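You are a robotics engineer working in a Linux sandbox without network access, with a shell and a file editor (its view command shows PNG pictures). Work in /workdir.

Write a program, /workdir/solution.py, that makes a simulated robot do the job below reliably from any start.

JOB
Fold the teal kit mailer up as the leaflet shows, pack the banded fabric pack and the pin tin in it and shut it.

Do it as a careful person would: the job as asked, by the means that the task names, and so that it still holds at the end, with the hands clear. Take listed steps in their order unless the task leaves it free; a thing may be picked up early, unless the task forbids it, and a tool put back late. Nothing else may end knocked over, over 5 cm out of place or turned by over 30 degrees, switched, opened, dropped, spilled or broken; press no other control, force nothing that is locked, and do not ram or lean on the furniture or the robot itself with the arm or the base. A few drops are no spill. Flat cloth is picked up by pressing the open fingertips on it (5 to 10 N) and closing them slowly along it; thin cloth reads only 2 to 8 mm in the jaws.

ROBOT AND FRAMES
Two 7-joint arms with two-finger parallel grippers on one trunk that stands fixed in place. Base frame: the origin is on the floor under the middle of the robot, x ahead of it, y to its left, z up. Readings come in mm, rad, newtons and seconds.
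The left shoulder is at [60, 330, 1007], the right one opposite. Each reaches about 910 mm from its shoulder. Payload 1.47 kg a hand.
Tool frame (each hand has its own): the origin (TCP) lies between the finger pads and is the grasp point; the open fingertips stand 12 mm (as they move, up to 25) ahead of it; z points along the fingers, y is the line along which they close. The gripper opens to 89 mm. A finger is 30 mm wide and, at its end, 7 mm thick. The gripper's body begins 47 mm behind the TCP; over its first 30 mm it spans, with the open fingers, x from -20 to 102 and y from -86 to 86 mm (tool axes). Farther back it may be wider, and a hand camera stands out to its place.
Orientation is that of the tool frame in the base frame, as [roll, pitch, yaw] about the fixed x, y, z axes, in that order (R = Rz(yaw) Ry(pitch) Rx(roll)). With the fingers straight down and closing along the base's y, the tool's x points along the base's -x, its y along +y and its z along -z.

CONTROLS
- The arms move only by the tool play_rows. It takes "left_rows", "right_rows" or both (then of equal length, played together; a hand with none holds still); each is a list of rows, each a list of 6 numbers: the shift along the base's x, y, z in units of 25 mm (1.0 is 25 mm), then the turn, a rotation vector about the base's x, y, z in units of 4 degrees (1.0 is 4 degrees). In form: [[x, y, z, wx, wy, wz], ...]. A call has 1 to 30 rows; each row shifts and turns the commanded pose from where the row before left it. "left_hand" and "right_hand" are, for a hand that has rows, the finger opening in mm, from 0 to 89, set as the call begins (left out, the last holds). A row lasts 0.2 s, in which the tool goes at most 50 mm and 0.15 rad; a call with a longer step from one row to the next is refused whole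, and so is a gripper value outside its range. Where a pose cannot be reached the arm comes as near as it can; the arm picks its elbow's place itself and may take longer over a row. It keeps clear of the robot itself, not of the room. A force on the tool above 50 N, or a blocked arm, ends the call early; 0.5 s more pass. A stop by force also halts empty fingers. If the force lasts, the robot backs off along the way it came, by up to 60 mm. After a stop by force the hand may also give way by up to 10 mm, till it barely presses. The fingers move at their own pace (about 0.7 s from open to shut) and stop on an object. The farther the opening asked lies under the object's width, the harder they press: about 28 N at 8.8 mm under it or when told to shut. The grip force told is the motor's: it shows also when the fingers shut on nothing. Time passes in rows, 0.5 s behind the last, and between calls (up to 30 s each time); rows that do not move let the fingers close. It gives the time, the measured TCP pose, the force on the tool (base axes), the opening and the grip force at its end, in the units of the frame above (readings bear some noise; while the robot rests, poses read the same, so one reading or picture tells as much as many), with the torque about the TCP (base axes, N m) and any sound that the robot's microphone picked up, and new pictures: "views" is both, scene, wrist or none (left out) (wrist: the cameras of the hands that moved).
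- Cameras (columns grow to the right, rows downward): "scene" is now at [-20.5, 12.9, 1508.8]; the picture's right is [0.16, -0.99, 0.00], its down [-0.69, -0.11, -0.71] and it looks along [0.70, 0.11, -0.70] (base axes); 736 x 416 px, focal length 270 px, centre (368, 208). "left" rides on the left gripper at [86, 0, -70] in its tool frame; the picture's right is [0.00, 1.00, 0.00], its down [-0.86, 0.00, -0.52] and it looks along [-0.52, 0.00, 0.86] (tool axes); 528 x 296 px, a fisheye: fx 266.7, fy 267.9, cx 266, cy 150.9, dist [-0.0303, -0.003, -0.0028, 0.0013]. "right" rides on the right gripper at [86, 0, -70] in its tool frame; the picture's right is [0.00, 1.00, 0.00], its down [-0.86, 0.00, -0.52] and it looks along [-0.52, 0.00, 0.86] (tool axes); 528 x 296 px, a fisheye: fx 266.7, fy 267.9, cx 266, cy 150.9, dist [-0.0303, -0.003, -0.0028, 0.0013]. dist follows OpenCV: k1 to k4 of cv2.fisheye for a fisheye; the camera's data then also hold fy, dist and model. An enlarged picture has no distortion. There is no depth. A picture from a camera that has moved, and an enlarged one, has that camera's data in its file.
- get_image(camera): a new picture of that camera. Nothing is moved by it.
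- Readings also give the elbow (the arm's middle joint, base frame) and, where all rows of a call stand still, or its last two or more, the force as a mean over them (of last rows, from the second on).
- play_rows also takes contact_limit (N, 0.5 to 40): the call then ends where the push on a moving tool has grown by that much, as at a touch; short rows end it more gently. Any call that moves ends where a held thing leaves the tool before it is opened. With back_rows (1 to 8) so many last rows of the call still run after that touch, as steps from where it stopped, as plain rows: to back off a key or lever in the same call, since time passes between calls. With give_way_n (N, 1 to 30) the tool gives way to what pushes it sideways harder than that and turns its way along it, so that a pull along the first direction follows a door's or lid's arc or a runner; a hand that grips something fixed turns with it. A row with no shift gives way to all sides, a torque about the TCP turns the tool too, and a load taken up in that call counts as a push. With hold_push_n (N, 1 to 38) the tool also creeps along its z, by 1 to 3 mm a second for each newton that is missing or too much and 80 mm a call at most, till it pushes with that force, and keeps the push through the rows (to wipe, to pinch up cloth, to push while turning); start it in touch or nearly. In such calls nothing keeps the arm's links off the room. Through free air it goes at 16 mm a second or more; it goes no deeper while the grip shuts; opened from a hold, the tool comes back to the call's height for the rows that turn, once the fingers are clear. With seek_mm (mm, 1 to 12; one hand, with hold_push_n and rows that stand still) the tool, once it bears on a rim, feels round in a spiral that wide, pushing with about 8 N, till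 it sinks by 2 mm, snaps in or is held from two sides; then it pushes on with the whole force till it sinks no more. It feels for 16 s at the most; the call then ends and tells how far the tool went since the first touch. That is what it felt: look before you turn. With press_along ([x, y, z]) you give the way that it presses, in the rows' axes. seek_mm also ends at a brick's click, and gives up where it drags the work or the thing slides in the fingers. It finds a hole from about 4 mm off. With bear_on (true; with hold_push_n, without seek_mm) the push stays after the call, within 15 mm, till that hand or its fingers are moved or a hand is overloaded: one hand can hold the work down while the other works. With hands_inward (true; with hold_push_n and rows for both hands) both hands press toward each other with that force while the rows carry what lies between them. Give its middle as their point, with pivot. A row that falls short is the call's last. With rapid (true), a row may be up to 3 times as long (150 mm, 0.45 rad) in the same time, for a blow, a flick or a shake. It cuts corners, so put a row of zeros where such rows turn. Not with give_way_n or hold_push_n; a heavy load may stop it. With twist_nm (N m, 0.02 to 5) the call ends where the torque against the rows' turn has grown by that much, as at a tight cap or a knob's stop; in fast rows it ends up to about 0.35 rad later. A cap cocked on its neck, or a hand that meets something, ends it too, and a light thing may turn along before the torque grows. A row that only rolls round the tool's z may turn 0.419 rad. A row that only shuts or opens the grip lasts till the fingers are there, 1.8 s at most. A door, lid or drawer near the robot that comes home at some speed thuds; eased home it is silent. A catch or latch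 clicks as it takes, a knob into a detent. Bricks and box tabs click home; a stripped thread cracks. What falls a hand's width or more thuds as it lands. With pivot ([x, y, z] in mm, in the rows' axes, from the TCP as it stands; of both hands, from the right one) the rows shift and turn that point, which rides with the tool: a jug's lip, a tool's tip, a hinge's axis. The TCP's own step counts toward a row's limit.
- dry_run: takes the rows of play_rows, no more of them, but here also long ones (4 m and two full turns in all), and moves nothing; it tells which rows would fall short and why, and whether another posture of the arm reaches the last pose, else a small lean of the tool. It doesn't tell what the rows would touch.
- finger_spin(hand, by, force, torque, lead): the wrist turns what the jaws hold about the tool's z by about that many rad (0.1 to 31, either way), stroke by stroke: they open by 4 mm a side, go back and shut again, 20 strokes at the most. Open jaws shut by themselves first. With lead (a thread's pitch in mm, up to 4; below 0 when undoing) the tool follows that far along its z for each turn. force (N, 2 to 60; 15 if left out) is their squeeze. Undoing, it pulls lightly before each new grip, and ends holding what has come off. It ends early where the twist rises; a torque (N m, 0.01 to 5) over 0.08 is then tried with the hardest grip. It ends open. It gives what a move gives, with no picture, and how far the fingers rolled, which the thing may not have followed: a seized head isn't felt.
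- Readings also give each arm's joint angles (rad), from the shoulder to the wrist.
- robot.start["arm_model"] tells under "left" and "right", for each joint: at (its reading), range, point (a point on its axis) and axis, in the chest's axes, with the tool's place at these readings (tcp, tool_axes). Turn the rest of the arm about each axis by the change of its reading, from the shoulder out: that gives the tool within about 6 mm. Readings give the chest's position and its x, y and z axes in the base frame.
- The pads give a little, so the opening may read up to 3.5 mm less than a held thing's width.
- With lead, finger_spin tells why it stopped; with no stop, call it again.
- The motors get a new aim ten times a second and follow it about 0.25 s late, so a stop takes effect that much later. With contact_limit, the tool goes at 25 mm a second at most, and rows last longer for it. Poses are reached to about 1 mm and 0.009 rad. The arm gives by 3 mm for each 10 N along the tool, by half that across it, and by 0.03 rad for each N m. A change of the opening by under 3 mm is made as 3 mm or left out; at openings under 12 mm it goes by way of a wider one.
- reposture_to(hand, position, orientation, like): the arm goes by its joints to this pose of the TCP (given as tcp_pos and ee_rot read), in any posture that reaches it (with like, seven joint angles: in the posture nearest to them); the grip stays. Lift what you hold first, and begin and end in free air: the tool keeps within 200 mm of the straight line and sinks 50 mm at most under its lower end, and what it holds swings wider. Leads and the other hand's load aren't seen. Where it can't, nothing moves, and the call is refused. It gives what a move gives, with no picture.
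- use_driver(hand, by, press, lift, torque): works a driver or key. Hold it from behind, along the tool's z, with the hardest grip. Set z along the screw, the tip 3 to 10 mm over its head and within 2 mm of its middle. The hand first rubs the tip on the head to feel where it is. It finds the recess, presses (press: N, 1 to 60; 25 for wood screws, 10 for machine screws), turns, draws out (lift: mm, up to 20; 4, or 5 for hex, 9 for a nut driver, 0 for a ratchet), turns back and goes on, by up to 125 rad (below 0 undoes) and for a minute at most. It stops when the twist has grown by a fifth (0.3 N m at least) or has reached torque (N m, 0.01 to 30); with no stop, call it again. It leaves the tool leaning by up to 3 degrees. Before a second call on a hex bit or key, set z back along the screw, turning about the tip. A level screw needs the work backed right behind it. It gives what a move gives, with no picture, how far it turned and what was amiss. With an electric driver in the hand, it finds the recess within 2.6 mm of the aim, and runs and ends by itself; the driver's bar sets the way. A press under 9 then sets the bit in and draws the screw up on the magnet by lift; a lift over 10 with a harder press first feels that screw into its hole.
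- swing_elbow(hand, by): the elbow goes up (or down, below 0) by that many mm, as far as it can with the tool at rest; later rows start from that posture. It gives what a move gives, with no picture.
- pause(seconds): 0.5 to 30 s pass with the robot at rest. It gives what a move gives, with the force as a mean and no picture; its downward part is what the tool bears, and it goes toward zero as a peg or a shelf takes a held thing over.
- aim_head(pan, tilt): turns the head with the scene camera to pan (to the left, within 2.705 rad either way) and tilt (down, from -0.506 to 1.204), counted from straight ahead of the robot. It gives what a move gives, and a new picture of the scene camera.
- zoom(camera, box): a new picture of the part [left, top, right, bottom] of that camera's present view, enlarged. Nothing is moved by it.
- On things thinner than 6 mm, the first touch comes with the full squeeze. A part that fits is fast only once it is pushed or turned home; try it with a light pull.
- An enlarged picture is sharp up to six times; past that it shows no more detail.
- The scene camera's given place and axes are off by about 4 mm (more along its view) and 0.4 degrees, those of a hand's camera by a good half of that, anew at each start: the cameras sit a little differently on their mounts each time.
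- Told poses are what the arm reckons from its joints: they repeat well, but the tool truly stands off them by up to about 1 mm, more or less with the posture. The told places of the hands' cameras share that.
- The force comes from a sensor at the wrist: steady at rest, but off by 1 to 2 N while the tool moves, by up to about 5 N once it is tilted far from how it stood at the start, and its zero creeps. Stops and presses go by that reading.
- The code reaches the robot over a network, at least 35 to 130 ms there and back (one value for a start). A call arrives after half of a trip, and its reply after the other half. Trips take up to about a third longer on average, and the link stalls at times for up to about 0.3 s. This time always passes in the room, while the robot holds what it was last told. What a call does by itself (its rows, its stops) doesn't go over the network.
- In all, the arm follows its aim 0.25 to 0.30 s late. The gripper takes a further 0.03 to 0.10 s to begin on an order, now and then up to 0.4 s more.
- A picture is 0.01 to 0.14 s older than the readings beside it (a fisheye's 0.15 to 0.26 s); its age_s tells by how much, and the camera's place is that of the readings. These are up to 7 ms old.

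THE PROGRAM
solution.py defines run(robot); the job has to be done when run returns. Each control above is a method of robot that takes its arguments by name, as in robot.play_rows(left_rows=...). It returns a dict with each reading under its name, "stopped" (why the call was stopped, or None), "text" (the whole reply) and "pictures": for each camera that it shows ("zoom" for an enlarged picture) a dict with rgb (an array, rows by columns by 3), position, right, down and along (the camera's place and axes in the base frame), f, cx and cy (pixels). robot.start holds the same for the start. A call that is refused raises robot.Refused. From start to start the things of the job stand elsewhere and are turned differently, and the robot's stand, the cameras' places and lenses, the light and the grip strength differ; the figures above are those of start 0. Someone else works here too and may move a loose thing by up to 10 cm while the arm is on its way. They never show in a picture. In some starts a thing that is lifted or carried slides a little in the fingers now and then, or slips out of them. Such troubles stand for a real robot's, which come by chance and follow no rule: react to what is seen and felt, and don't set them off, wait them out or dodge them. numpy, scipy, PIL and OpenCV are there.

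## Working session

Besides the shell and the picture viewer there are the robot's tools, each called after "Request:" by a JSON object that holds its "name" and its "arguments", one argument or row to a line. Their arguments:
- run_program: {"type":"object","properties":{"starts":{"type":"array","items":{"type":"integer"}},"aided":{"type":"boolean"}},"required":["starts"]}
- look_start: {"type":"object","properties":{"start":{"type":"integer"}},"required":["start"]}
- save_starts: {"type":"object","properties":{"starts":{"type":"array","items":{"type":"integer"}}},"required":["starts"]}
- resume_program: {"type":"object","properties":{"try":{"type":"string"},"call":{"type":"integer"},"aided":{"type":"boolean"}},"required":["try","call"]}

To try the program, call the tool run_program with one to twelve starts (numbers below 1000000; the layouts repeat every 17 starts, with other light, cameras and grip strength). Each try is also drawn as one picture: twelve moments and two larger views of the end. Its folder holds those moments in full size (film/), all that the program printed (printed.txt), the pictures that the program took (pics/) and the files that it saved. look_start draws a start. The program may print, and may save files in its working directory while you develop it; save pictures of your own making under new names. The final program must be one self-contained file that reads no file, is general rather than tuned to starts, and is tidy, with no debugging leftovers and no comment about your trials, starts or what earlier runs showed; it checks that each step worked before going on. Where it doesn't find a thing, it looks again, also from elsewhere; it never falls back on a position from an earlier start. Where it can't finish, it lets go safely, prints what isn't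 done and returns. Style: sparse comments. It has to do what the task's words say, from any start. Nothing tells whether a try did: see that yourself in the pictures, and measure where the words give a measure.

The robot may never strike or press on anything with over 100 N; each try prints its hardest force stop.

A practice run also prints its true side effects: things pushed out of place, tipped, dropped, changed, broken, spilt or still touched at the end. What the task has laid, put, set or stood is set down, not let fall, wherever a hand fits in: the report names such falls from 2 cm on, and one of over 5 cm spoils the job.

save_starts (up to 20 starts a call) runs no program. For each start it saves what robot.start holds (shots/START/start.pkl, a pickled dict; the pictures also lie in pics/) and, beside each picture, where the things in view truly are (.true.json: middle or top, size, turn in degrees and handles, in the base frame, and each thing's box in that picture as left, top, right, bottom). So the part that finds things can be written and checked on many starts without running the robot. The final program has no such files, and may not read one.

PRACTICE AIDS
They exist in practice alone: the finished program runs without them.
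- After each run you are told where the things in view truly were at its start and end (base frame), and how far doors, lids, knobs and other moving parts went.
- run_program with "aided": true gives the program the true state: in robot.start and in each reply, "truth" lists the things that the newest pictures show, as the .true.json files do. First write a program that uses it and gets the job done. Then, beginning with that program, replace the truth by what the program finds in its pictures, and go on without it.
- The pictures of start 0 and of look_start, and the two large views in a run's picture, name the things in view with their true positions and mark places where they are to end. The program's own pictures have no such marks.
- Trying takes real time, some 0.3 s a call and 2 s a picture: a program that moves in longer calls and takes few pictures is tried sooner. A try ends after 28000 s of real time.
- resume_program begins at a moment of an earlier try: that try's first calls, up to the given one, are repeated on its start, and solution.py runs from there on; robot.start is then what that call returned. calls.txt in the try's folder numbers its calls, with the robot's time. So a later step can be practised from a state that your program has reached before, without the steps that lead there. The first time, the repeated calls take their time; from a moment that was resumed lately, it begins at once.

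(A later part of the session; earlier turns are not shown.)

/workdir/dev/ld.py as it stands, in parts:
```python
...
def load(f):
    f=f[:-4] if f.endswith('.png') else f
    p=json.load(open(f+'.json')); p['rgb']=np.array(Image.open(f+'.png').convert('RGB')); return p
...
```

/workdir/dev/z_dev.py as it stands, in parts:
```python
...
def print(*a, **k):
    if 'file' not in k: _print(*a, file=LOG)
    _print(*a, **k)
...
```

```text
truly, parts that move: teal kit mailer left inner wall turns from 90 (shut) to 0 (open) degrees: 0 at the start, 0 to 107.8 on the way, 87.6 at the end; teal kit mailer left back ear turns from 90 (shut) to 0 (open) degrees: 0 at the start, -41 to 158.8 on the way, 89.5 at the end; teal kit mailer left wall top turns from 90 (shut) to 0 (open) degrees: 0 at the start, 0 to 98.8 on the way, 91.8 at the end; teal kit mailer left front ear turns from 90 (shut) to 0 (open) degrees: -0 at the start, -7.8 to 160.3 on the way, 89.5 at the end; teal kit mailer left outer wall turns from 90 (shut) to 0 (open) degrees: -0 at the start, -0 to 90.4 on the way, 89.6 at the end; teal kit mailer left lid wing turns from 90 (shut) to 0 (open) degrees: 0 at the start, 0 to 164.6 on the way, 97.9 at the end; teal kit mailer front wall turns from 90 (shut) to 0 (open) degrees: 0 at the start, 0 to 138.7 on the way, 89.2 at the end; teal kit mailer back wall turns from 90 (shut) to 0 (open) degrees: -0 at the start, -0.2 to 150.9 on the way, 91.1 at the end
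The mailer is folded, packed and shut.

start 2003: the program ran to its end; ended at 1089 s after 493 calls; force stops 0; side effects: none; picture: runs/064_start2003/film.png
truly, at the start (base frame, mm): teal kit mailer middle [645.0, 36.0, 741.0], turned 138.0 degrees; banded fabric pack middle [549.0, 347.0, 749.0], turned 62.0 degrees; teal kit mailer inside top [642.0, 33.0, 743.0], turned 138.0 degrees; pin tin middle [623.0, -282.0, 749.0], turned -79.0 degrees; teal kit mailer tuck flap middle [472.0, -155.0, 741.0], turned to -0.0 degrees (shut 90.0, open 0.0); teal kit mailer lid middle [527.0, -93.0, 741.0], turned to -0.0 degrees (shut 90.0, open 0.0); teal kit mailer right lid wing middle [453.0, -26.0, 741.0], turned to 0.0 degrees (shut 90.0, open 0.0); teal kit mailer right inner wall middle [505.0, 163.0, 741.0], turned to 0.0 degrees (shut 90.0, open 0.0); teal kit mailer left lid wing middle [601.0, -161.0, 741.0], turned to 0.0 degrees (shut 90.0, open 0.0); teal kit mailer back wall middle [585.0, -29.0, 741.0], turned to -0.0 degrees (shut 90.0, open 0.0); teal kit mailer right wall top middle [530.0, 140.0, 741.0], turned to 0.0 degrees (shut 90.0, open 0.0); teal kit mailer right back ear middle [505.0, 46.0, 741.0], turned to 0.0 degrees (shut 90.0, open 0.0); teal kit mailer right outer wall middle [556.0, 116.0, 741.0], turned to -0.0 degrees (shut 90.0, open 0.0); teal kit mailer left back ear middle [668.0, -102.0, 741.0], turned to 0.0 degrees (shut 90.0, open 0.0); teal kit mailer right front ear middle [622.0, 174.0, 741.0], turned to -0.0 degrees (shut 90.0, open 0.0); teal kit mailer left outer wall middle [733.0, -45.0, 741.0], turned to -0.0 degrees (shut 90.0, open 0.0)
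truly, at the end (base frame, mm): teal kit mailer middle [489.0, -3.0, 741.0], turned -90.0 degrees; banded fabric pack middle [493.0, 27.0, 752.0], turned 0.0 degrees; teal kit mailer inside top [493.0, -3.0, 743.0], turned -90.0 degrees; pin tin middle [488.0, -39.0, 752.0], turned 1.0 degrees; teal kit mailer right wall top middle [489.0, -89.0, 804.0], turned to 92.9 degrees (shut 90.0, open 0.0); teal kit mailer left wall top middle [489.0, 82.0, 804.0], turned to 92.3 degrees (shut 90.0, open 0.0); teal kit mailer right front ear middle [457.0, -88.0, 772.0], turned to 89.5 degrees (shut 90.0, open 0.0); teal kit mailer right outer wall middle [489.0, -92.0, 773.0], turned to 89.6 degrees (shut 90.0, open 0.0); teal kit mailer left outer wall middle [489.0, 85.0, 773.0], turned to 89.6 degrees (shut 90.0, open 0.0); teal kit mailer right inner wall middle [489.0, -85.0, 773.0], turned to 86.5 degrees (shut 90.0, open 0.0); teal kit mailer right lid wing middle [489.0, -78.0, 780.0], turned to 96.0 degrees (shut 90.0, open 0.0); teal kit mailer left inner wall middle [489.0, 78.0, 773.0], turned to 87.0 degrees (shut 90.0, open 0.0); teal kit mailer left lid wing middle [490.0, 70.0, 780.0], turned to 100.1 degrees (shut 90.0, open 0.0); teal kit mailer right back ear middle [520.0, -88.0, 771.0], turned to 89.5 degrees (shut 90.0, open 0.0); teal kit mailer left back ear middle [520.0, 82.0, 771.0], turned to 89.5 degrees (shut 90.0, open 0.0); teal kit mailer lid middle [489.0, -3.0, 803.0], turned to 90.8 degrees (shut 90.0, open 0.0)
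truly, parts that move: teal kit mailer tuck flap turns from 90 (shut) to 0 (open) degrees: -0 at the start, -0.8 to 110.9 on the way, 88.8 at the end; teal kit mailer lid turns from 90 (shut) to 0 (open) degrees: -0 at the start, -1.6 to 90.8 on the way, 90.8 at the end; teal kit mailer right lid wing turns from 90 (shut) to 0 (open) degrees: 0 at the start, 0 to 161.3 on the way, 96 at the end; teal kit mailer right inner wall turns from 90 (shut) to 0 (open) degrees: 0 at the start, 0 to 110.1 on the way, 86.5 at the end; teal kit mailer left lid wing turns from 90 (shut) to 0 (open) degrees: 0 at the start, 0 to 168.2 on the way, 100.1 at the end; teal kit mailer back wall turns from 90 (shut) to 0 (open) degrees: -0 at the start, -0.1 to 150.7 on the way, 91.1 at the end; teal kit mailer right wall top turns from 90 (shut) to 0 (open) degrees: 0 at the start, -0.6 to 99.6 on the way, 92.9 at the end; teal kit mailer right back ear turns from 90 (shut) to 0 (open) degrees: 0 at the start, -39.5 to 157.1 on the way, 89.5 at the end
The mailer is folded, packed and shut.

start 2004: the program ran to its end; ended at 1024 s after 463 calls; force stops 0; side effects: none; picture: runs/064_start2004/film.png
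truly, at the start (base frame, mm): teal kit mailer middle [598.0, -109.0, 741.0], turned -28.0 degrees; banded fabric pack middle [574.0, 272.0, 749.0], turned 92.0 degrees; teal kit mailer inside top [599.0, -105.0, 743.0], turned -28.0 degrees; pin tin middle [645.0, -364.0, 749.0], turned -65.0 degrees; teal kit mailer left back ear middle [541.0, 19.0, 741.0], turned to 0.0 degrees (shut 90.0, open 0.0); teal kit mailer left inner wall middle [430.0, -20.0, 741.0], turned to 0.0 degrees (shut 90.0, open 0.0); teal kit mailer left lid wing middle [591.0, 92.0, 741.0], turned to 0.0 degrees (shut 90.0, open 0.0); teal kit mailer left wall top middle [461.0, -36.0, 741.0], turned to 0.0 degrees (shut 90.0, open 0.0); teal kit mailer left outer wall middle [491.0, -53.0, 741.0], turned to -0.0 degrees (shut 90.0, open 0.0); teal kit mailer front wall middle [556.0, -186.0, 741.0], turned to 0.0 degrees (shut 90.0, open 0.0); teal kit mailer left front ear middle [460.0, -134.0, 741.0], turned to -0.0 degrees (shut 90.0, open 0.0); teal kit mailer back wall middle [639.0, -31.0, 741.0], turned to -0.0 degrees (shut 90.0, open 0.0); teal kit mailer lid middle [679.0, 45.0, 741.0], turned to -0.0 degrees (shut 90.0, open 0.0); teal kit mailer tuck flap middle [718.0, 118.0, 741.0], turned to -0.0 degrees (shut 90.0, open 0.0); teal kit mailer right front ear middle [654.0, -237.0, 741.0], turned to -0.0 degrees (shut 90.0, open 0.0); teal kit mailer right outer wall middle [704.0, -165.0, 741.0], turned to -0.0 degrees (shut 90.0, open 0.0)
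truly, at the end (base frame, mm): teal kit mailer middle [487.0, -6.0, 741.0], turned -91.0 degrees; banded fabric pack middle [490.0, 25.0, 752.0], turned 0.0 degrees; teal kit mailer inside top [491.0, -6.0, 743.0], turned -91.0 degrees; pin tin middle [487.0, -42.0, 752.0], turned 0.0 degrees; teal kit mailer right wall top middle [486.0, -91.0, 804.0], turned to 93.2 degrees (shut 90.0, open 0.0); teal kit mailer left wall top middle [487.0, 79.0, 804.0], turned to 92.2 degrees (shut 90.0, open 0.0); teal kit mailer right front ear middle [454.0, -91.0, 772.0], turned to 89.5 degrees (shut 90.0, open 0.0); teal kit mailer right outer wall middle [486.0, -94.0, 773.0], turned to 89.6 degrees (shut 90.0, open 0.0); teal kit mailer left front ear middle [456.0, 80.0, 772.0], turned to 89.5 degrees (shut 90.0, open 0.0); teal kit mailer right inner wall middle [486.0, -87.0, 773.0], turned to 86.2 degrees (shut 90.0, open 0.0); teal kit mailer right lid wing middle [486.0, -80.0, 780.0], turned to 98.1 degrees (shut 90.0, open 0.0); teal kit mailer left outer wall middle [488.0, 83.0, 773.0], turned to 89.6 degrees (shut 90.0, open 0.0); teal kit mailer right back ear middle [517.0, -91.0, 771.0], turned to 89.5 degrees (shut 90.0, open 0.0); teal kit mailer left inner wall middle [487.0, 76.0, 773.0], turned to 87.2 degrees (shut 90.0, open 0.0); teal kit mailer left lid wing middle [488.0, 68.0, 780.0], turned to 97.7 degrees (shut 90.0, open 0.0); teal kit mailer left back ear middle [518.0, 79.0, 771.0], turned to 89.5 degrees (shut 90.0, open 0.0)
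truly, parts that move: teal kit mailer left back ear turns from 90 (shut) to 0 (open) degrees: 0 at the start, -40.4 to 158.8 on the way, 89.5 at the end; teal kit mailer left inner wall turns from 90 (shut) to 0 (open) degrees: 0 at the start, 0 to 110.7 on the way, 87.2 at the end; teal kit mailer left lid wing turns from 90 (shut) to 0 (open) degrees: 0 at the start, 0 to 164.2 on the way, 97.7 at the end; teal kit mailer left wall top turns from 90 (shut) to 0 (open) degrees: 0 at the start, -0.1 to 98.8 on the way, 92.2 at the end; teal kit mailer left outer wall turns from 90 (shut) to 0 (open) degrees: -0 at the start, -0 to 90.5 on the way, 89.6 at the end; teal kit mailer front wall turns from 90 (shut) to 0 (open) degrees: 0 at the start, 0 to 139.8 on the way, 89.3 at the end; teal kit mailer left front ear turns from 90 (shut) to 0 (open) degrees: -0 at the start, -10.1 to 159.6 on the way, 89.5 at the end; teal kit mailer back wall turns from 90 (shut) to 0 (open) degrees: -0 at the start, -0.1 to 150.8 on the way, 91 at the end
The mailer is folded, packed and shut.

start 2005: the program ran to its end; ended at 966 s after 451 calls; force stops 0; side effects: none; picture: runs/064_start2005/film.png
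truly, at the start (base frame, mm): teal kit mailer middle [563.0, 11.0, 741.0], turned -129.0 degrees; banded fabric pack middle [569.0, 301.0, 749.0], turned 21.0 degrees; teal kit mailer inside top [566.0, 9.0, 743.0], turned -129.0 degrees; pin tin middle [640.0, -354.0, 749.0], turned -118.0 degrees; teal kit mailer right inner wall middle [442.0, -135.0, 741.0], turned to 0.0 degrees (shut 90.0, open 0.0); teal kit mailer right wall top middle [464.0, -109.0, 741.0], turned to 0.0 degrees (shut 90.0, open 0.0); teal kit mailer right back ear middle [560.0, -129.0, 741.0], turned to 0.0 degrees (shut 90.0, open 0.0); teal kit mailer right outer wall middle [486.0, -82.0, 741.0], turned to -0.0 degrees (shut 90.0, open 0.0); teal kit mailer right lid wing middle [634.0, -177.0, 741.0], turned to 0.0 degrees (shut 90.0, open 0.0); teal kit mailer right front ear middle [426.0, -19.0, 741.0], turned to -0.0 degrees (shut 90.0, open 0.0); teal kit mailer back wall middle [631.0, -45.0, 741.0], turned to -0.0 degrees (shut 90.0, open 0.0); teal kit mailer lid middle [697.0, -100.0, 741.0], turned to -0.0 degrees (shut 90.0, open 0.0); teal kit mailer tuck flap middle [761.0, -152.0, 741.0], turned to -0.0 degrees (shut 90.0, open 0.0); teal kit mailer front wall middle [495.0, 67.0, 741.0], turned to 0.0 degrees (shut 90.0, open 0.0); teal kit mailer left lid wing middle [761.0, -22.0, 741.0], turned to 0.0 degrees (shut 90.0, open 0.0); teal kit mailer left back ear middle [699.0, 41.0, 741.0], turned to 0.0 degrees (shut 90.0, open 0.0)
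truly, at the end (base frame, mm): teal kit mailer middle [486.0, 2.0, 741.0], turned -91.0 degrees; banded fabric pack middle [489.0, 32.0, 752.0], turned 0.0 degrees; teal kit mailer inside top [490.0, 2.0, 743.0], turned -91.0 degrees; teal kit mailer left wall top middle [487.0, 87.0, 804.0], turned to 92.4 degrees (shut 90.0, open 0.0); teal kit mailer right wall top middle [485.0, -83.0, 804.0], turned to 92.9 degrees (shut 90.0, open 0.0); teal kit mailer left front ear middle [455.0, 88.0, 772.0], turned to 89.5 degrees (shut 90.0, open 0.0); teal kit mailer right front ear middle [453.0, -83.0, 772.0], turned to 89.5 degrees (shut 90.0, open 0.0); teal kit mailer left outer wall middle [487.0, 90.0, 773.0], turned to 89.6 degrees (shut 90.0, open 0.0); teal kit mailer right outer wall middle [484.0, -87.0, 773.0], turned to 89.6 degrees (shut 90.0, open 0.0); teal kit mailer left inner wall middle [487.0, 83.0, 773.0], turned to 87.0 degrees (shut 90.0, open 0.0); teal kit mailer right inner wall middle [485.0, -79.0, 773.0], turned to 86.5 degrees (shut 90.0, open 0.0); teal kit mailer left lid wing middle [488.0, 75.0, 781.0], turned to 99.0 degrees (shut 90.0, open 0.0); teal kit mailer right lid wing middle [485.0, -72.0, 780.0], turned to 98.1 degrees (shut 90.0, open 0.0); teal kit mailer left back ear middle [518.0, 87.0, 771.0], turned to 89.5 degrees (shut 90.0, open 0.0); teal kit mailer right back ear middle [515.0, -84.0, 771.0], turned to 89.5 degrees (shut 90.0, open 0.0); red napkin middle [746.0, 373.0, 762.0], its own corners [[656.0, 459.0, 759.0], [656.0, 292.0, 744.0], [825.0, 293.0, 771.0], [821.0, 459.0, 779.0]], 42% lying open
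truly, parts that move: teal kit mailer right inner wall turns from 90 (shut) to 0 (open) degrees: 0 at the start, 0 to 106.5 on the way, 86.5 at the end; teal kit mailer right wall top turns from 90 (shut) to 0 (open) degrees: 0 at the start, -0.6 to 99.6 on the way, 92.9 at the end; teal kit mailer right back ear turns from 90 (shut) to 0 (open) degrees: 0 at the start, -40.7 to 159 on the way, 89.5 at the end; teal kit mailer right outer wall turns from 90 (shut) to 0 (open) degrees: -0 at the start, -0.1 to 90.5 on the way, 89.6 at the end; teal kit mailer right lid wing turns from 90 (shut) to 0 (open) degrees: 0 at the start, 0 to 164.8 on the way, 98.1 at the end; teal kit mailer right front ear turns from 90 (shut) to 0 (open) degrees: -0 at the start, -5.4 to 159.6 on the way, 89.5 at the end; teal kit mailer back wall turns from 90 (shut) to 0 (open) degrees: -0 at the start, -0.1 to 151 on the way, 91 at the end; teal kit mailer lid turns from 90 (shut) to 0 (open) degrees: -0 at the start, -1.4 to 90 on the way, 90 at the end
The mailer is folded, packed and shut.

start 2006: the program ran to its end; ended at 935 s after 439 calls; force stops 0; side effects: none; picture: runs/064_start2006/film.png
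truly, at the start (base frame, mm): teal kit mailer middle [599.0, 100.0, 741.0], turned -86.0 degrees; banded fabric pack middle [642.0, 407.0, 749.0], turned -108.0 degrees; teal kit mailer inside top [603.0, 100.0, 743.0], turned -86.0 degrees; pin tin middle [687.0, -251.0, 749.0], turned -109.0 degrees; teal kit mailer right front ear middle [520.0, -15.0, 741.0], turned to -0.0 degrees (shut 90.0, open 0.0); teal kit mailer front wall middle [511.0, 94.0, 741.0], turned to 0.0 degrees (shut 90.0, open 0.0); teal kit mailer right wall top middle [609.0, -54.0, 741.0], turned to 0.0 degrees (shut 90.0, open 0.0); teal kit mailer right outer wall middle [607.0, -20.0, 741.0], turned to -0.0 degrees (shut 90.0, open 0.0); teal kit mailer right inner wall middle [612.0, -89.0, 741.0], turned to 0.0 degrees (shut 90.0, open 0.0); teal kit mailer left front ear middle [505.0, 204.0, 741.0], turned to -0.0 degrees (shut 90.0, open 0.0); teal kit mailer right back ear middle [693.0, -4.0, 741.0], turned to 0.0 degrees (shut 90.0, open 0.0)
truly, at the end (base frame, mm): teal kit mailer middle [516.0, 0.0, 741.0], turned -91.0 degrees; teal kit mailer inside top [520.0, 0.0, 743.0], turned -91.0 degrees; pin tin middle [518.0, -36.0, 752.0], turned -1.0 degrees; teal kit mailer right wall top middle [514.0, -85.0, 804.0], turned to 93.0 degrees (shut 90.0, open 0.0); teal kit mailer left wall top middle [518.0, 85.0, 804.0], turned to 92.4 degrees (shut 90.0, open 0.0); teal kit mailer right front ear middle [483.0, -84.0, 772.0], turned to 89.5 degrees (shut 90.0, open 0.0); teal kit mailer left front ear middle [486.0, 86.0, 772.0], turned to 89.5 degrees (shut 90.0, open 0.0); teal kit mailer right outer wall middle [514.0, -88.0, 773.0], turned to 89.6 degrees (shut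 90.0, open 0.0); teal kit mailer left outer wall middle [518.0, 89.0, 773.0], turned to 89.6 degrees (shut 90.0, open 0.0); teal kit mailer right inner wall middle [514.0, -81.0, 773.0], turned to 86.3 degrees (shut 90.0, open 0.0); teal kit mailer left inner wall middle [518.0, 81.0, 773.0], turned to 87.0 degrees (shut 90.0, open 0.0); teal kit mailer right lid wing middle [515.0, -74.0, 781.0], turned to 97.8 degrees (shut 90.0, open 0.0); teal kit mailer left lid wing middle [518.0, 73.0, 781.0], turned to 99.2 degrees (shut 90.0, open 0.0); teal kit mailer right back ear middle [545.0, -86.0, 771.0], turned to 89.5 degrees (shut 90.0, open 0.0); teal kit mailer left back ear middle [549.0, 84.0, 771.0], turned to 89.5 degrees (shut 90.0, open 0.0); teal kit mailer lid middle [517.0, 0.0, 804.0], turned to 89.6 degrees (shut 90.0, open 0.0)
truly, parts that move: teal kit mailer right front ear turns from 90 (shut) to 0 (open) degrees: -0 at the start, -6.4 to 159.9 on the way, 89.5 at the end; teal kit mailer front wall turns from 90 (shut) to 0 (open) degrees: 0 at the start, 0 to 138 on the way, 89.2 at the end; teal kit mailer right wall top turns from 90 (shut) to 0 (open) degrees: 0 at the start, -0.6 to 99.7 on the way, 93 at the end; teal kit mailer right outer wall turns from 90 (shut) to 0 (open) degrees: -0 at the start, -0.1 to 90.4 on the way, 89.6 at the end; teal kit mailer right inner wall turns from 90 (shut) to 0 (open) degrees: 0 at the start, 0 to 106.7 on the way, 86.3 at the end; teal kit mailer left front ear turns from 90 (shut) to 0 (open) degrees: -0 at the start, -6.4 to 160.3 on the way, 89.5 at the end; teal kit mailer right back ear turns from 90 (shut) to 0 (open) degrees: 0 at the start, -40.7 to 158.2 on the way, 89.5 at the end; teal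 kit mailer left inner wall turns from 90 (shut) to 0 (open) degrees: 0 at the start, 0 to 106.4 on the way, 87 at the end
The mailer is folded, packed and shut.

start 2007: the program ran to its end; ended at 929 s after 445 calls; force stops 0; side effects: none; picture: runs/064_start2007/film.png
truly, at the start (base frame, mm): teal kit mailer middle [586.0, -32.0, 741.0], turned -64.0 degrees; banded fabric pack middle [571.0, 357.0, 749.0], turned 70.0 degrees; teal kit mailer inside top [589.0, -30.0, 743.0], turned -64.0 degrees; pin tin middle [608.0, -316.0, 749.0], turned -93.0 degrees; teal kit mailer right front ear middle [556.0, -169.0, 741.0], turned to -0.0 degrees (shut 90.0, open 0.0); teal kit mailer right inner wall middle [669.0, -202.0, 741.0], turned to 0.0 degrees (shut 90.0, open 0.0); teal kit mailer right wall top middle [654.0, -171.0, 741.0], turned to 0.0 degrees (shut 90.0, open 0.0); teal kit mailer right outer wall middle [638.0, -140.0, 741.0], turned to -0.0 degrees (shut 90.0, open 0.0); teal kit mailer left inner wall middle [503.0, 138.0, 741.0], turned to 0.0 degrees (shut 90.0, open 0.0); teal kit mailer left wall top middle [518.0, 107.0, 741.0], turned to 0.0 degrees (shut 90.0, open 0.0); teal kit mailer left outer wall middle [533.0, 76.0, 741.0], turned to -0.0 degrees (shut 90.0, open 0.0); teal kit mailer left front ear middle [460.0, 29.0, 741.0], turned to -0.0 degrees (shut 90.0, open 0.0); teal kit mailer front wall middle [507.0, -70.0, 741.0], turned to 0.0 degrees (shut 90.0, open 0.0); teal kit mailer left back ear middle [615.0, 105.0, 741.0], turned to 0.0 degrees (shut 90.0, open 0.0); teal kit mailer right back ear middle [712.0, -93.0, 741.0], turned to 0.0 degrees (shut 90.0, open 0.0); teal kit mailer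 left lid wing middle [699.0, 135.0, 741.0], turned to 0.0 degrees (shut 90.0, open 0.0)
truly, at the end (base frame, mm): teal kit mailer middle [494.0, 2.0, 741.0], turned -92.0 degrees; banded fabric pack middle [499.0, 33.0, 752.0], turned 1.0 degrees; teal kit mailer inside top [498.0, 2.0, 743.0], turned -92.0 degrees; pin tin middle [497.0, -34.0, 752.0], turned -2.0 degrees; teal kit mailer left wall top middle [497.0, 87.0, 804.0], turned to 92.2 degrees (shut 90.0, open 0.0); teal kit mailer right wall top middle [492.0, -83.0, 804.0], turned to 92.8 degrees (shut 90.0, open 0.0); teal kit mailer left front ear middle [465.0, 88.0, 772.0], turned to 89.5 degrees (shut 90.0, open 0.0); teal kit mailer right front ear middle [460.0, -82.0, 772.0], turned to 89.5 degrees (shut 90.0, open 0.0); teal kit mailer left outer wall middle [497.0, 90.0, 773.0], turned to 89.6 degrees (shut 90.0, open 0.0); teal kit mailer right outer wall middle [492.0, -87.0, 773.0], turned to 89.6 degrees (shut 90.0, open 0.0); teal kit mailer left inner wall middle [497.0, 83.0, 773.0], turned to 87.1 degrees (shut 90.0, open 0.0); teal kit mailer left lid wing middle [497.0, 76.0, 781.0], turned to 97.3 degrees (shut 90.0, open 0.0); teal kit mailer right inner wall middle [492.0, -80.0, 773.0], turned to 86.5 degrees (shut 90.0, open 0.0); teal kit mailer right lid wing middle [493.0, -72.0, 781.0], turned to 97.9 degrees (shut 90.0, open 0.0); teal kit mailer right back ear middle [523.0, -84.0, 771.0], turned to 89.5 degrees (shut 90.0, open 0.0); teal kit mailer left back ear middle [528.0, 86.0, 771.0], turned to 89.5 degrees (shut 90.0, open 0.0)
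truly, parts that move: teal kit mailer right front ear turns from 90 (shut) to 0 (open) degrees: -0 at the start, -5.4 to 160.2 on the way, 89.5 at the end; teal kit mailer right inner wall turns from 90 (shut) to 0 (open) degrees: 0 at the start, 0 to 107.4 on the way, 86.5 at the end; teal kit mailer right wall top turns from 90 (shut) to 0 (open) degrees: 0 at the start, -0.6 to 99.6 on the way, 92.8 at the end; teal kit mailer right outer wall turns from 90 (shut) to 0 (open) degrees: -0 at the start, -0.4 to 90.4 on the way, 89.6 at the end; teal kit mailer left inner wall turns from 90 (shut) to 0 (open) degrees: 0 at the start, 0 to 108.7 on the way, 87.1 at the end; teal kit mailer left wall top turns from 90 (shut) to 0 (open) degrees: 0 at the start, 0 to 98.4 on the way, 92.2 at the end; teal kit mailer left outer wall turns from 90 (shut) to 0 (open) degrees: -0 at the start, -0 to 90.5 on the way, 89.6 at the end; teal kit mailer left front ear turns from 90 (shut) to 0 (open) degrees: -0 at the start, -5.4 to 162.2 on the way, 89.5 at the end
The mailer is folded, packed and shut.

start 2008: the program ran to its end; ended at 1031 s after 498 calls; force stops 0; side effects: none; picture: runs/064_start2008/film.png
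truly, at the start (base frame, mm): teal kit mailer middle [534.0, -6.0, 741.0], turned -121.0 degrees; banded fabric pack middle [571.0, 269.0, 749.0], turned -20.0 degrees; teal kit mailer inside top [538.0, -8.0, 743.0], turned -121.0 degrees; pin tin middle [629.0, -307.0, 749.0], turned -73.0 degrees; teal kit mailer left front ear middle [516.0, 133.0, 741.0], turned to -0.0 degrees (shut 90.0, open 0.0); teal kit mailer front wall middle [459.0, 39.0, 741.0], turned to 0.0 degrees (shut 90.0, open 0.0); teal kit mailer left outer wall middle [596.0, 97.0, 741.0], turned to -0.0 degrees (shut 90.0, open 0.0); teal kit mailer left wall top middle [614.0, 127.0, 741.0], turned to 0.0 degrees (shut 90.0, open 0.0); teal kit mailer left inner wall middle [631.0, 156.0, 741.0], turned to 0.0 degrees (shut 90.0, open 0.0); teal kit mailer right front ear middle [403.0, -56.0, 741.0], turned to -0.0 degrees (shut 90.0, open 0.0); teal kit mailer left back ear middle [665.0, 44.0, 741.0], turned to 0.0 degrees (shut 90.0, open 0.0); teal kit mailer right outer wall middle [472.0, -109.0, 741.0], turned to -0.0 degrees (shut 90.0, open 0.0); teal kit mailer back wall middle [610.0, -51.0, 741.0], turned to -0.0 degrees (shut 90.0, open 0.0); teal kit mailer right wall top middle [455.0, -139.0, 741.0], turned to 0.0 degrees (shut 90.0, open 0.0); teal kit mailer right back ear middle [552.0, -145.0, 741.0], turned to 0.0 degrees (shut 90.0, open 0.0); teal kit mailer right inner wall middle [437.0, -168.0, 741.0], turned to 0.0 degrees (shut 90.0, open 0.0)
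truly, at the end (base frame, mm): teal kit mailer middle [490.0, 3.0, 741.0], turned -93.0 degrees; banded fabric pack middle [495.0, 34.0, 752.0], turned 179.0 degrees; teal kit mailer inside top [494.0, 3.0, 743.0], turned -93.0 degrees; pin tin middle [489.0, -33.0, 752.0], turned -3.0 degrees; teal kit mailer left wall top middle [494.0, 88.0, 804.0], turned to 92.4 degrees (shut 90.0, open 0.0); teal kit mailer right wall top middle [486.0, -82.0, 804.0], turned to 93.0 degrees (shut 90.0, open 0.0); teal kit mailer left front ear middle [462.0, 90.0, 772.0], turned to 89.5 degrees (shut 90.0, open 0.0); teal kit mailer left outer wall middle [494.0, 92.0, 773.0], turned to 89.6 degrees (shut 90.0, open 0.0); teal kit mailer right front ear middle [454.0, -80.0, 772.0], turned to 89.5 degrees (shut 90.0, open 0.0); teal kit mailer right outer wall middle [486.0, -85.0, 773.0], turned to 89.6 degrees (shut 90.0, open 0.0); teal kit mailer left inner wall middle [494.0, 84.0, 773.0], turned to 87.0 degrees (shut 90.0, open 0.0); teal kit mailer left lid wing middle [495.0, 76.0, 780.0], turned to 98.8 degrees (shut 90.0, open 0.0); teal kit mailer right inner wall middle [486.0, -78.0, 773.0], turned to 86.3 degrees (shut 90.0, open 0.0); teal kit mailer right lid wing middle [488.0, -71.0, 780.0], turned to 97.6 degrees (shut 90.0, open 0.0); teal kit mailer left back ear middle [525.0, 87.0, 771.0], turned to 89.5 degrees (shut 90.0, open 0.0); teal kit mailer right back ear middle [517.0, -83.0, 771.0], turned to 89.5 degrees (shut 90.0, open 0.0)
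truly, parts that move: teal kit mailer left front ear turns from 90 (shut) to 0 (open) degrees: -0 at the start, -3.4 to 161 on the way, 89.5 at the end; teal kit mailer front wall turns from 90 (shut) to 0 (open) degrees: 0 at the start, 0 to 136.3 on the way, 89.2 at the end; teal kit mailer left outer wall turns from 90 (shut) to 0 (open) degrees: -0 at the start, -0.2 to 90.4 on the way, 89.6 at the end; teal kit mailer left wall top turns from 90 (shut) to 0 (open) degrees: 0 at the start, 0 to 99.1 on the way, 92.4 at the end; teal kit mailer left inner wall turns from 90 (shut) to 0 (open) degrees: 0 at the start, 0 to 107.5 on the way, 87 at the end; teal kit mailer right front ear turns from 90 (shut) to 0 (open) degrees: -0 at the start, -3.4 to 160.1 on the way, 89.5 at the end; teal kit mailer left back ear turns from 90 (shut) to 0 (open) degrees: 0 at the start, -39.8 to 159.8 on the way, 89.5 at the end; teal kit mailer right outer wall turns from 90 (shut) to 0 (open) degrees: -0 at the start, -0.1 to 90.5 on the way, 89.6 at the end
Trouble: the lid wing is not in the fingers
Trouble: stopped in row 1 (right hand): the held thing left the tool; the commanded pose is now the measured one
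The mailer is folded, packed and shut.

start 2009: the program ran to its end; ended at 976 s after 457 calls; force stops 0; side effects: none; picture: runs/064_start2009/film.png
truly, at the start (base frame, mm): teal kit mailer middle [577.0, 17.0, 741.0], turned -139.0 degrees; banded fabric pack middle [586.0, 312.0, 749.0], turned -56.0 degrees; teal kit mailer inside top [579.0, 14.0, 743.0], turned -139.0 degrees; pin tin middle [617.0, -327.0, 749.0], turned -86.0 degrees; teal kit mailer right inner wall middle [433.0, -106.0, 741.0], turned to 0.0 degrees (shut 90.0, open 0.0); teal kit mailer right wall top middle [459.0, -84.0, 741.0], turned to 0.0 degrees (shut 90.0, open 0.0); teal kit mailer right outer wall middle [486.0, -61.0, 741.0], turned to -0.0 degrees (shut 90.0, open 0.0); teal kit mailer right back ear middle [550.0, -121.0, 741.0], turned to 0.0 degrees (shut 90.0, open 0.0); teal kit mailer front wall middle [520.0, 83.0, 741.0], turned to 0.0 degrees (shut 90.0, open 0.0); teal kit mailer right front ear middle [437.0, 11.0, 741.0], turned to -0.0 degrees (shut 90.0, open 0.0); teal kit mailer right lid wing middle [614.0, -181.0, 741.0], turned to 0.0 degrees (shut 90.0, open 0.0); teal kit mailer left front ear middle [604.0, 154.0, 741.0], turned to -0.0 degrees (shut 90.0, open 0.0); teal kit mailer back wall middle [634.0, -50.0, 741.0], turned to -0.0 degrees (shut 90.0, open 0.0); teal kit mailer left outer wall middle [668.0, 95.0, 741.0], turned to -0.0 degrees (shut 90.0, open 0.0); teal kit mailer lid middle [690.0, -116.0, 741.0], turned to -0.0 degrees (shut 90.0, open 0.0); teal kit mailer left wall top middle [694.0, 118.0, 741.0], turned to 0.0 degrees (shut 90.0, open 0.0)
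truly, at the end (base frame, mm): teal kit mailer middle [485.0, 0.0, 741.0], turned -92.0 degrees; banded fabric pack middle [490.0, 31.0, 752.0], turned 179.0 degrees; teal kit mailer inside top [489.0, 0.0, 743.0], turned -92.0 degrees; pin tin middle [487.0, -37.0, 752.0], turned -2.0 degrees; teal kit mailer right wall top middle [482.0, -85.0, 804.0], turned to 92.9 degrees (shut 90.0, open 0.0); teal kit mailer left wall top middle [489.0, 85.0, 804.0], turned to 92.1 degrees (shut 90.0, open 0.0); teal kit mailer left front ear middle [457.0, 86.0, 772.0], turned to 89.5 degrees (shut 90.0, open 0.0); teal kit mailer right front ear middle [450.0, -84.0, 772.0], turned to 89.5 degrees (shut 90.0, open 0.0); teal kit mailer right outer wall middle [482.0, -89.0, 773.0], turned to 89.6 degrees (shut 90.0, open 0.0); teal kit mailer left outer wall middle [489.0, 88.0, 773.0], turned to 89.6 degrees (shut 90.0, open 0.0); teal kit mailer right inner wall middle [482.0, -82.0, 773.0], turned to 86.5 degrees (shut 90.0, open 0.0); teal kit mailer left inner wall middle [488.0, 81.0, 773.0], turned to 87.2 degrees (shut 90.0, open 0.0); teal kit mailer right lid wing middle [483.0, -74.0, 780.0], turned to 96.8 degrees (shut 90.0, open 0.0); teal kit mailer left lid wing middle [489.0, 73.0, 780.0], turned to 98.1 degrees (shut 90.0, open 0.0); teal kit mailer right back ear middle [513.0, -87.0, 771.0], turned to 89.5 degrees (shut 90.0, open 0.0); teal kit mailer left back ear middle [519.0, 84.0, 771.0], turned to 89.5 degrees (shut 90.0, open 0.0)
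truly, parts that move: teal kit mailer right inner wall turns from 90 (shut) to 0 (open) degrees: 0 at the start, 0 to 111.2 on the way, 86.5 at the end; teal kit mailer right wall top turns from 90 (shut) to 0 (open) degrees: 0 at the start, -0.6 to 99.6 on the way, 92.9 at the end; teal kit mailer right outer wall turns from 90 (shut) to 0 (open) degrees: -0 at the start, -0.1 to 90.5 on the way, 89.6 at the end; teal kit mailer right back ear turns from 90 (shut) to 0 (open) degrees: 0 at the start, -40 to 157.1 on the way, 89.5 at the end; teal kit mailer front wall turns from 90 (shut) to 0 (open) degrees: 0 at the start, 0 to 136.6 on the way, 89.3 at the end; teal kit mailer right front ear turns from 90 (shut) to 0 (open) degrees: -0 at the start, -3.9 to 160.5 on the way, 89.5 at the end; teal kit mailer right lid wing turns from 90 (shut) to 0 (open) degrees: 0 at the start, 0 to 162.7 on the way, 96.8 at the end; teal kit mailer left front ear turns from 90 (shut) to 0 (open) degrees: -0 at the start, -3.9 to 161 on the way, 89.5 at the end
The mailer is folded, packed and shut.

start 2010: the program ran to its end; ended at 1032 s after 476 calls; force stops 0; side effects: none; picture: runs/064_start2010/film.png
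truly, at the start (base frame, mm): teal kit mailer middle [630.0, -135.0, 741.0], turned 17.0 degrees; banded fabric pack middle [552.0, 222.0, 749.0], turned -69.0 degrees; teal kit mailer inside top [628.0, -132.0, 743.0], turned 17.0 degrees; pin tin middle [632.0, -372.0, 749.0], turned -121.0 degrees; teal kit mailer tuck flap middle [555.0, 111.0, 741.0], turned to -0.0 degrees (shut 90.0, open 0.0); teal kit mailer left lid wing middle [483.0, 3.0, 741.0], turned to 0.0 degrees (shut 90.0, open 0.0); teal kit mailer lid middle [579.0, 32.0, 741.0], turned to -0.0 degrees (shut 90.0, open 0.0); teal kit mailer left back ear middle [499.0, -84.0, 741.0], turned to 0.0 degrees (shut 90.0, open 0.0); teal kit mailer back wall middle [604.0, -51.0, 741.0], turned to -0.0 degrees (shut 90.0, open 0.0); teal kit mailer right lid wing middle [675.0, 61.0, 741.0], turned to 0.0 degrees (shut 90.0, open 0.0); teal kit mailer left outer wall middle [515.0, -170.0, 741.0], turned to -0.0 degrees (shut 90.0, open 0.0); teal kit mailer right back ear middle [710.0, -21.0, 741.0], turned to 0.0 degrees (shut 90.0, open 0.0); teal kit mailer left wall top middle [481.0, -180.0, 741.0], turned to 0.0 degrees (shut 90.0, open 0.0); teal kit mailer left inner wall middle [448.0, -190.0, 741.0], turned to 0.0 degrees (shut 90.0, open 0.0)
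truly, at the end (base frame, mm): teal kit mailer middle [486.0, 2.0, 741.0], turned -92.0 degrees; banded fabric pack middle [490.0, 31.0, 752.0], turned -180.0 degrees; teal kit mailer inside top [490.0, 1.0, 743.0], turned -92.0 degrees; pin tin middle [487.0, -35.0, 752.0], turned -2.0 degrees; teal kit mailer left wall top middle [488.0, 87.0, 804.0], turned to 91.9 degrees (shut 90.0, open 0.0); teal kit mailer right wall top middle [484.0, -84.0, 804.0], turned to 93.0 degrees (shut 90.0, open 0.0); teal kit mailer left front ear middle [457.0, 88.0, 772.0], turned to 89.5 degrees (shut 90.0, open 0.0); teal kit mailer right front ear middle [452.0, -83.0, 772.0], turned to 89.5 degrees (shut 90.0, open 0.0); teal kit mailer left outer wall middle [488.0, 90.0, 773.0], turned to 89.6 degrees (shut 90.0, open 0.0); teal kit mailer right outer wall middle [484.0, -87.0, 773.0], turned to 89.6 degrees (shut 90.0, open 0.0); teal kit mailer left inner wall middle [488.0, 83.0, 773.0], turned to 87.5 degrees (shut 90.0, open 0.0); teal kit mailer right inner wall middle [484.0, -80.0, 773.0], turned to 86.4 degrees (shut 90.0, open 0.0); teal kit mailer left lid wing middle [489.0, 75.0, 780.0], turned to 98.6 degrees (shut 90.0, open 0.0); teal kit mailer right lid wing middle [485.0, -72.0, 780.0], turned to 97.9 degrees (shut 90.0, open 0.0); teal kit mailer right back ear middle [515.0, -84.0, 771.0], turned to 89.5 degrees (shut 90.0, open 0.0); teal kit mailer left back ear middle [519.0, 86.0, 771.0], turned to 89.5 degrees (shut 90.0, open 0.0)
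truly, parts that move: teal kit mailer tuck flap turns from 90 (shut) to 0 (open) degrees: -0 at the start, -0.5 to 111 on the way, 88.7 at the end; teal kit mailer left lid wing turns from 90 (shut) to 0 (open) degrees: 0 at the start, -0.1 to 165.7 on the way, 98.6 at the end; teal kit mailer lid turns from 90 (shut) to 0 (open) degrees: -0 at the start, -1.8 to 90.9 on the way, 90.9 at the end; teal kit mailer left back ear turns from 90 (shut) to 0 (open) degrees: 0 at the start, -42 to 158.8 on the way, 89.5 at the end; teal kit mailer back wall turns from 90 (shut) to 0 (open) degrees: -0 at the start, -0.2 to 151.3 on the way, 91 at the end; teal kit mailer right lid wing turns from 90 (shut) to 0 (open) degrees: 0 at the start, 0 to 164.5 on the way, 97.9 at the end; teal kit mailer left outer wall turns from 90 (shut) to 0 (open) degrees: -0 at the start, -0.1 to 90.4 on the way, 89.6 at the end; teal kit mailer right back ear turns from 90 (shut) to 0 (open) degrees: 0 at the start, -41.5 to 159.6 on the way, 89.5 at the end
The mailer is folded, packed and shut.

start 2011: the program ran to its end; ended at 1037 s after 481 calls; force stops 1, the hardest at 50 N; side effects: none; picture: runs/064_start2011/film.png
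truly, at the start (base frame, mm): teal kit mailer middle [589.0, -87.0, 741.0], turned -25.0 degrees; banded fabric pack middle [559.0, 241.0, 749.0], turned -134.0 degrees; teal kit mailer inside top [591.0, -83.0, 743.0], turned -25.0 degrees; pin tin middle [611.0, -330.0, 749.0], turned -91.0 degrees; teal kit mailer left back ear middle [525.0, 37.0, 741.0], turned to 0.0 degrees (shut 90.0, open 0.0); teal kit mailer left lid wing middle [571.0, 114.0, 741.0], turned to 0.0 degrees (shut 90.0, open 0.0); teal kit mailer left inner wall middle [417.0, -8.0, 741.0], turned to 0.0 degrees (shut 90.0, open 0.0); teal kit mailer left wall top middle [448.0, -23.0, 741.0], turned to 0.0 degrees (shut 90.0, open 0.0); teal kit mailer left outer wall middle [480.0, -37.0, 741.0], turned to -0.0 degrees (shut 90.0, open 0.0); teal kit mailer left front ear middle [453.0, -120.0, 741.0], turned to -0.0 degrees (shut 90.0, open 0.0); teal kit mailer lid middle [662.0, 72.0, 741.0], turned to -0.0 degrees (shut 90.0, open 0.0); teal kit mailer back wall middle [626.0, -7.0, 741.0], turned to -0.0 degrees (shut 90.0, open 0.0); teal kit mailer tuck flap middle [696.0, 147.0, 741.0], turned to -0.0 degrees (shut 90.0, open 0.0); teal kit mailer front wall middle [553.0, -167.0, 741.0], turned to 0.0 degrees (shut 90.0, open 0.0); teal kit mailer right front ear middle [653.0, -211.0, 741.0], turned to -0.0 degrees (shut 90.0, open 0.0); teal kit mailer right lid wing middle [753.0, 30.0, 741.0], turned to 0.0 degrees (shut 90.0, open 0.0)
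truly, at the end (base frame, mm): teal kit mailer middle [491.0, 1.0, 741.0], turned -91.0 degrees; banded fabric pack middle [494.0, 32.0, 752.0], turned -180.0 degrees; teal kit mailer inside top [495.0, 1.0, 743.0], turned -91.0 degrees; pin tin middle [492.0, -35.0, 752.0], turned -1.0 degrees; teal kit mailer left wall top middle [492.0, 87.0, 804.0], turned to 92.1 degrees (shut 90.0, open 0.0); teal kit mailer right wall top middle [490.0, -84.0, 804.0], turned to 93.0 degrees (shut 90.0, open 0.0); teal kit mailer left front ear middle [460.0, 87.0, 772.0], turned to 89.5 degrees (shut 90.0, open 0.0); teal kit mailer right front ear middle [458.0, -83.0, 772.0], turned to 89.5 degrees (shut 90.0, open 0.0); teal kit mailer left outer wall middle [492.0, 90.0, 773.0], turned to 89.6 degrees (shut 90.0, open 0.0); teal kit mailer right outer wall middle [490.0, -87.0, 773.0], turned to 89.6 degrees (shut 90.0, open 0.0); teal kit mailer left inner wall middle [492.0, 83.0, 773.0], turned to 87.2 degrees (shut 90.0, open 0.0); teal kit mailer left lid wing middle [492.0, 75.0, 781.0], turned to 99.0 degrees (shut 90.0, open 0.0); teal kit mailer right inner wall middle [490.0, -80.0, 773.0], turned to 86.3 degrees (shut 90.0, open 0.0); teal kit mailer right lid wing middle [491.0, -73.0, 780.0], turned to 96.6 degrees (shut 90.0, open 0.0); teal kit mailer left back ear middle [523.0, 86.0, 771.0], turned to 89.5 degrees (shut 90.0, open 0.0); teal kit mailer right back ear middle [521.0, -84.0, 771.0], turned to 89.5 degrees (shut 90.0, open 0.0)
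truly, parts that move: teal kit mailer left back ear turns from 90 (shut) to 0 (open) degrees: 0 at the start, -41.3 to 158.6 on the way, 89.5 at the end; teal kit mailer left lid wing turns from 90 (shut) to 0 (open) degrees: 0 at the start, 0 to 166.6 on the way, 99 at the end; teal kit mailer left inner wall turns from 90 (shut) to 0 (open) degrees: 0 at the start, 0 to 107.8 on the way, 87.2 at the end; teal kit mailer left wall top turns from 90 (shut) to 0 (open) degrees: 0 at the start, -0.1 to 98.4 on the way, 92.1 at the end; teal kit mailer left outer wall turns from 90 (shut) to 0 (open) degrees: -0 at the start, -0 to 90.4 on the way, 89.6 at the end; teal kit mailer left front ear turns from 90 (shut) to 0 (open) degrees: -0 at the start, -8 to 160.6 on the way, 89.5 at the end; teal kit mailer lid turns from 90 (shut) to 0 (open) degrees: -0 at the start, -1.6 to 90 on the way, 89.9 at the end; teal kit mailer back wall turns from 90 (shut) to 0 (open) degrees: -0 at the start, -0.1 to 151 on the way, 91 at the end
The mailer is folded, packed and shut.
```

```bash
cd /workdir; ls runs/064_start2005 runs/064_start2005/film; ls runs/064_start2005/pics | tail -15; python3 -c "
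from PIL import Image
import glob
for f in sorted(glob.glob('runs/064_start2005/film/*')): print(f, Image.open(f).size)
"
```

```text
runs/064_start2005:
calls.txt
film
film.png
pics
printed.txt
solution.py

runs/064_start2005/film:
00_0s.png
01_32s.png
02_58s.png
03_103s.png
04_137s.png
05_232s.png
06_290s.png
07_422s.png
08_530s.png
09_729s.png
10_865s.png
11_966s.png
412_zoom.png
433_zoom.json
433_zoom.png
435_zoom.json
435_zoom.png
456_zoom.json
456_zoom.png
457_zoom.json
457_zoom.png
479_zoom.json
479_zoom.png
481_zoom.json
481_zoom.png
501_zoom.json
501_zoom.png
runs/064_start2005/film/00_0s.png (640, 400)
runs/064_start2005/film/01_32s.png (640, 400)
runs/064_start2005/film/02_58s.png (640, 400)
runs/064_start2005/film/03_103s.png (640, 400)
runs/064_start2005/film/04_137s.png (640, 400)
runs/064_start2005/film/05_232s.png (640, 400)
runs/064_start2005/film/06_290s.png (640, 400)
runs/064_start2005/film/07_422s.png (640, 400)
runs/064_start2005/film/08_530s.png (640, 400)
runs/064_start2005/film/09_729s.png (640, 400)
runs/064_start2005/film/10_865s.png (640, 400)
runs/064_start2005/film/11_966s.png (640, 400)
```

View /workdir/runs/064_start2005/film.png

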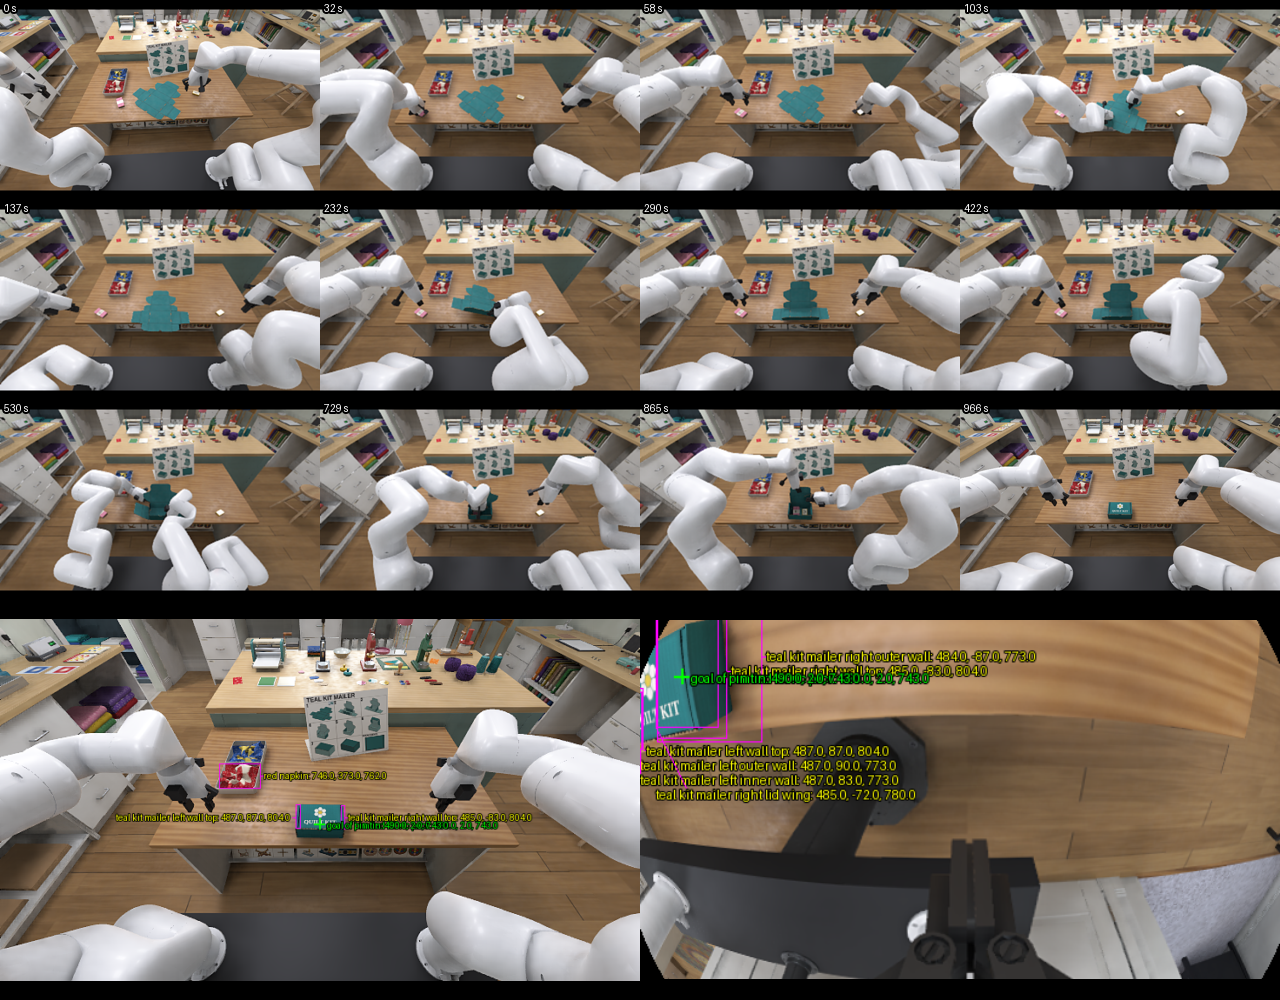

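```bash
cd /workdir; cat > /tmp/mont.py <<'E'
import glob, sys, json, numpy as np
from PIL import Image, ImageDraw
runs = sorted(glob.glob(f'runs/{sys.argv[1]}_start*'))
def crop(f, pt, half):
    d = json.load(open(f.replace('.png', '.json')))
    im = Image.open(f).convert('RGB')
    r = np.array(pt) - np.array(d['position'])
    x, y, z = (r @ np.array(d[k]) for k in ('right', 'down', 'along'))
    u, v = d['cx'] + d['f'] * x / z, d['cy'] + d['f'] * y / z
    h = half * d['f'] / z
    return im.crop((int(u - h), int(v - h * .8), int(u + h), int(v + h * .8))).resize((250, 200), Image.LANCZOS)
W = Image.new('RGB', (1500, 800))
for i, r in enumerate(runs):
    z = sorted(glob.glob(r + '/pics/*_zoom.png'))
    a = crop(z[-2], (495, 0, 790), 150); b = crop(z[-1], (495, 0, 790), 150)
    x, y = (i % 3) * 500, (i // 3) * 200
    W.paste(a, (x, y)); W.paste(b, (x + 250, y))
    ImageDraw.Draw(W).text((x + 3, y + 3), r.split('start')[1], fill=(255, 255, 0))
W.save(sys.argv[2])
E
python3 /tmp/mont.py 064 /tmp/m064.png; grep -n -i -E "50 N|force on the tool" runs/064_start2011/calls.txt | head -5 | cut -c1-300; head -5 runs/064_start2011/calls.txt | cut -c1-300
```

```text
1 3.8 s reposture_to
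2 7.1 s reposture_to
3 8.2 s aim_head
4 11.1 s play_rows
5 11.2 s zoom
```

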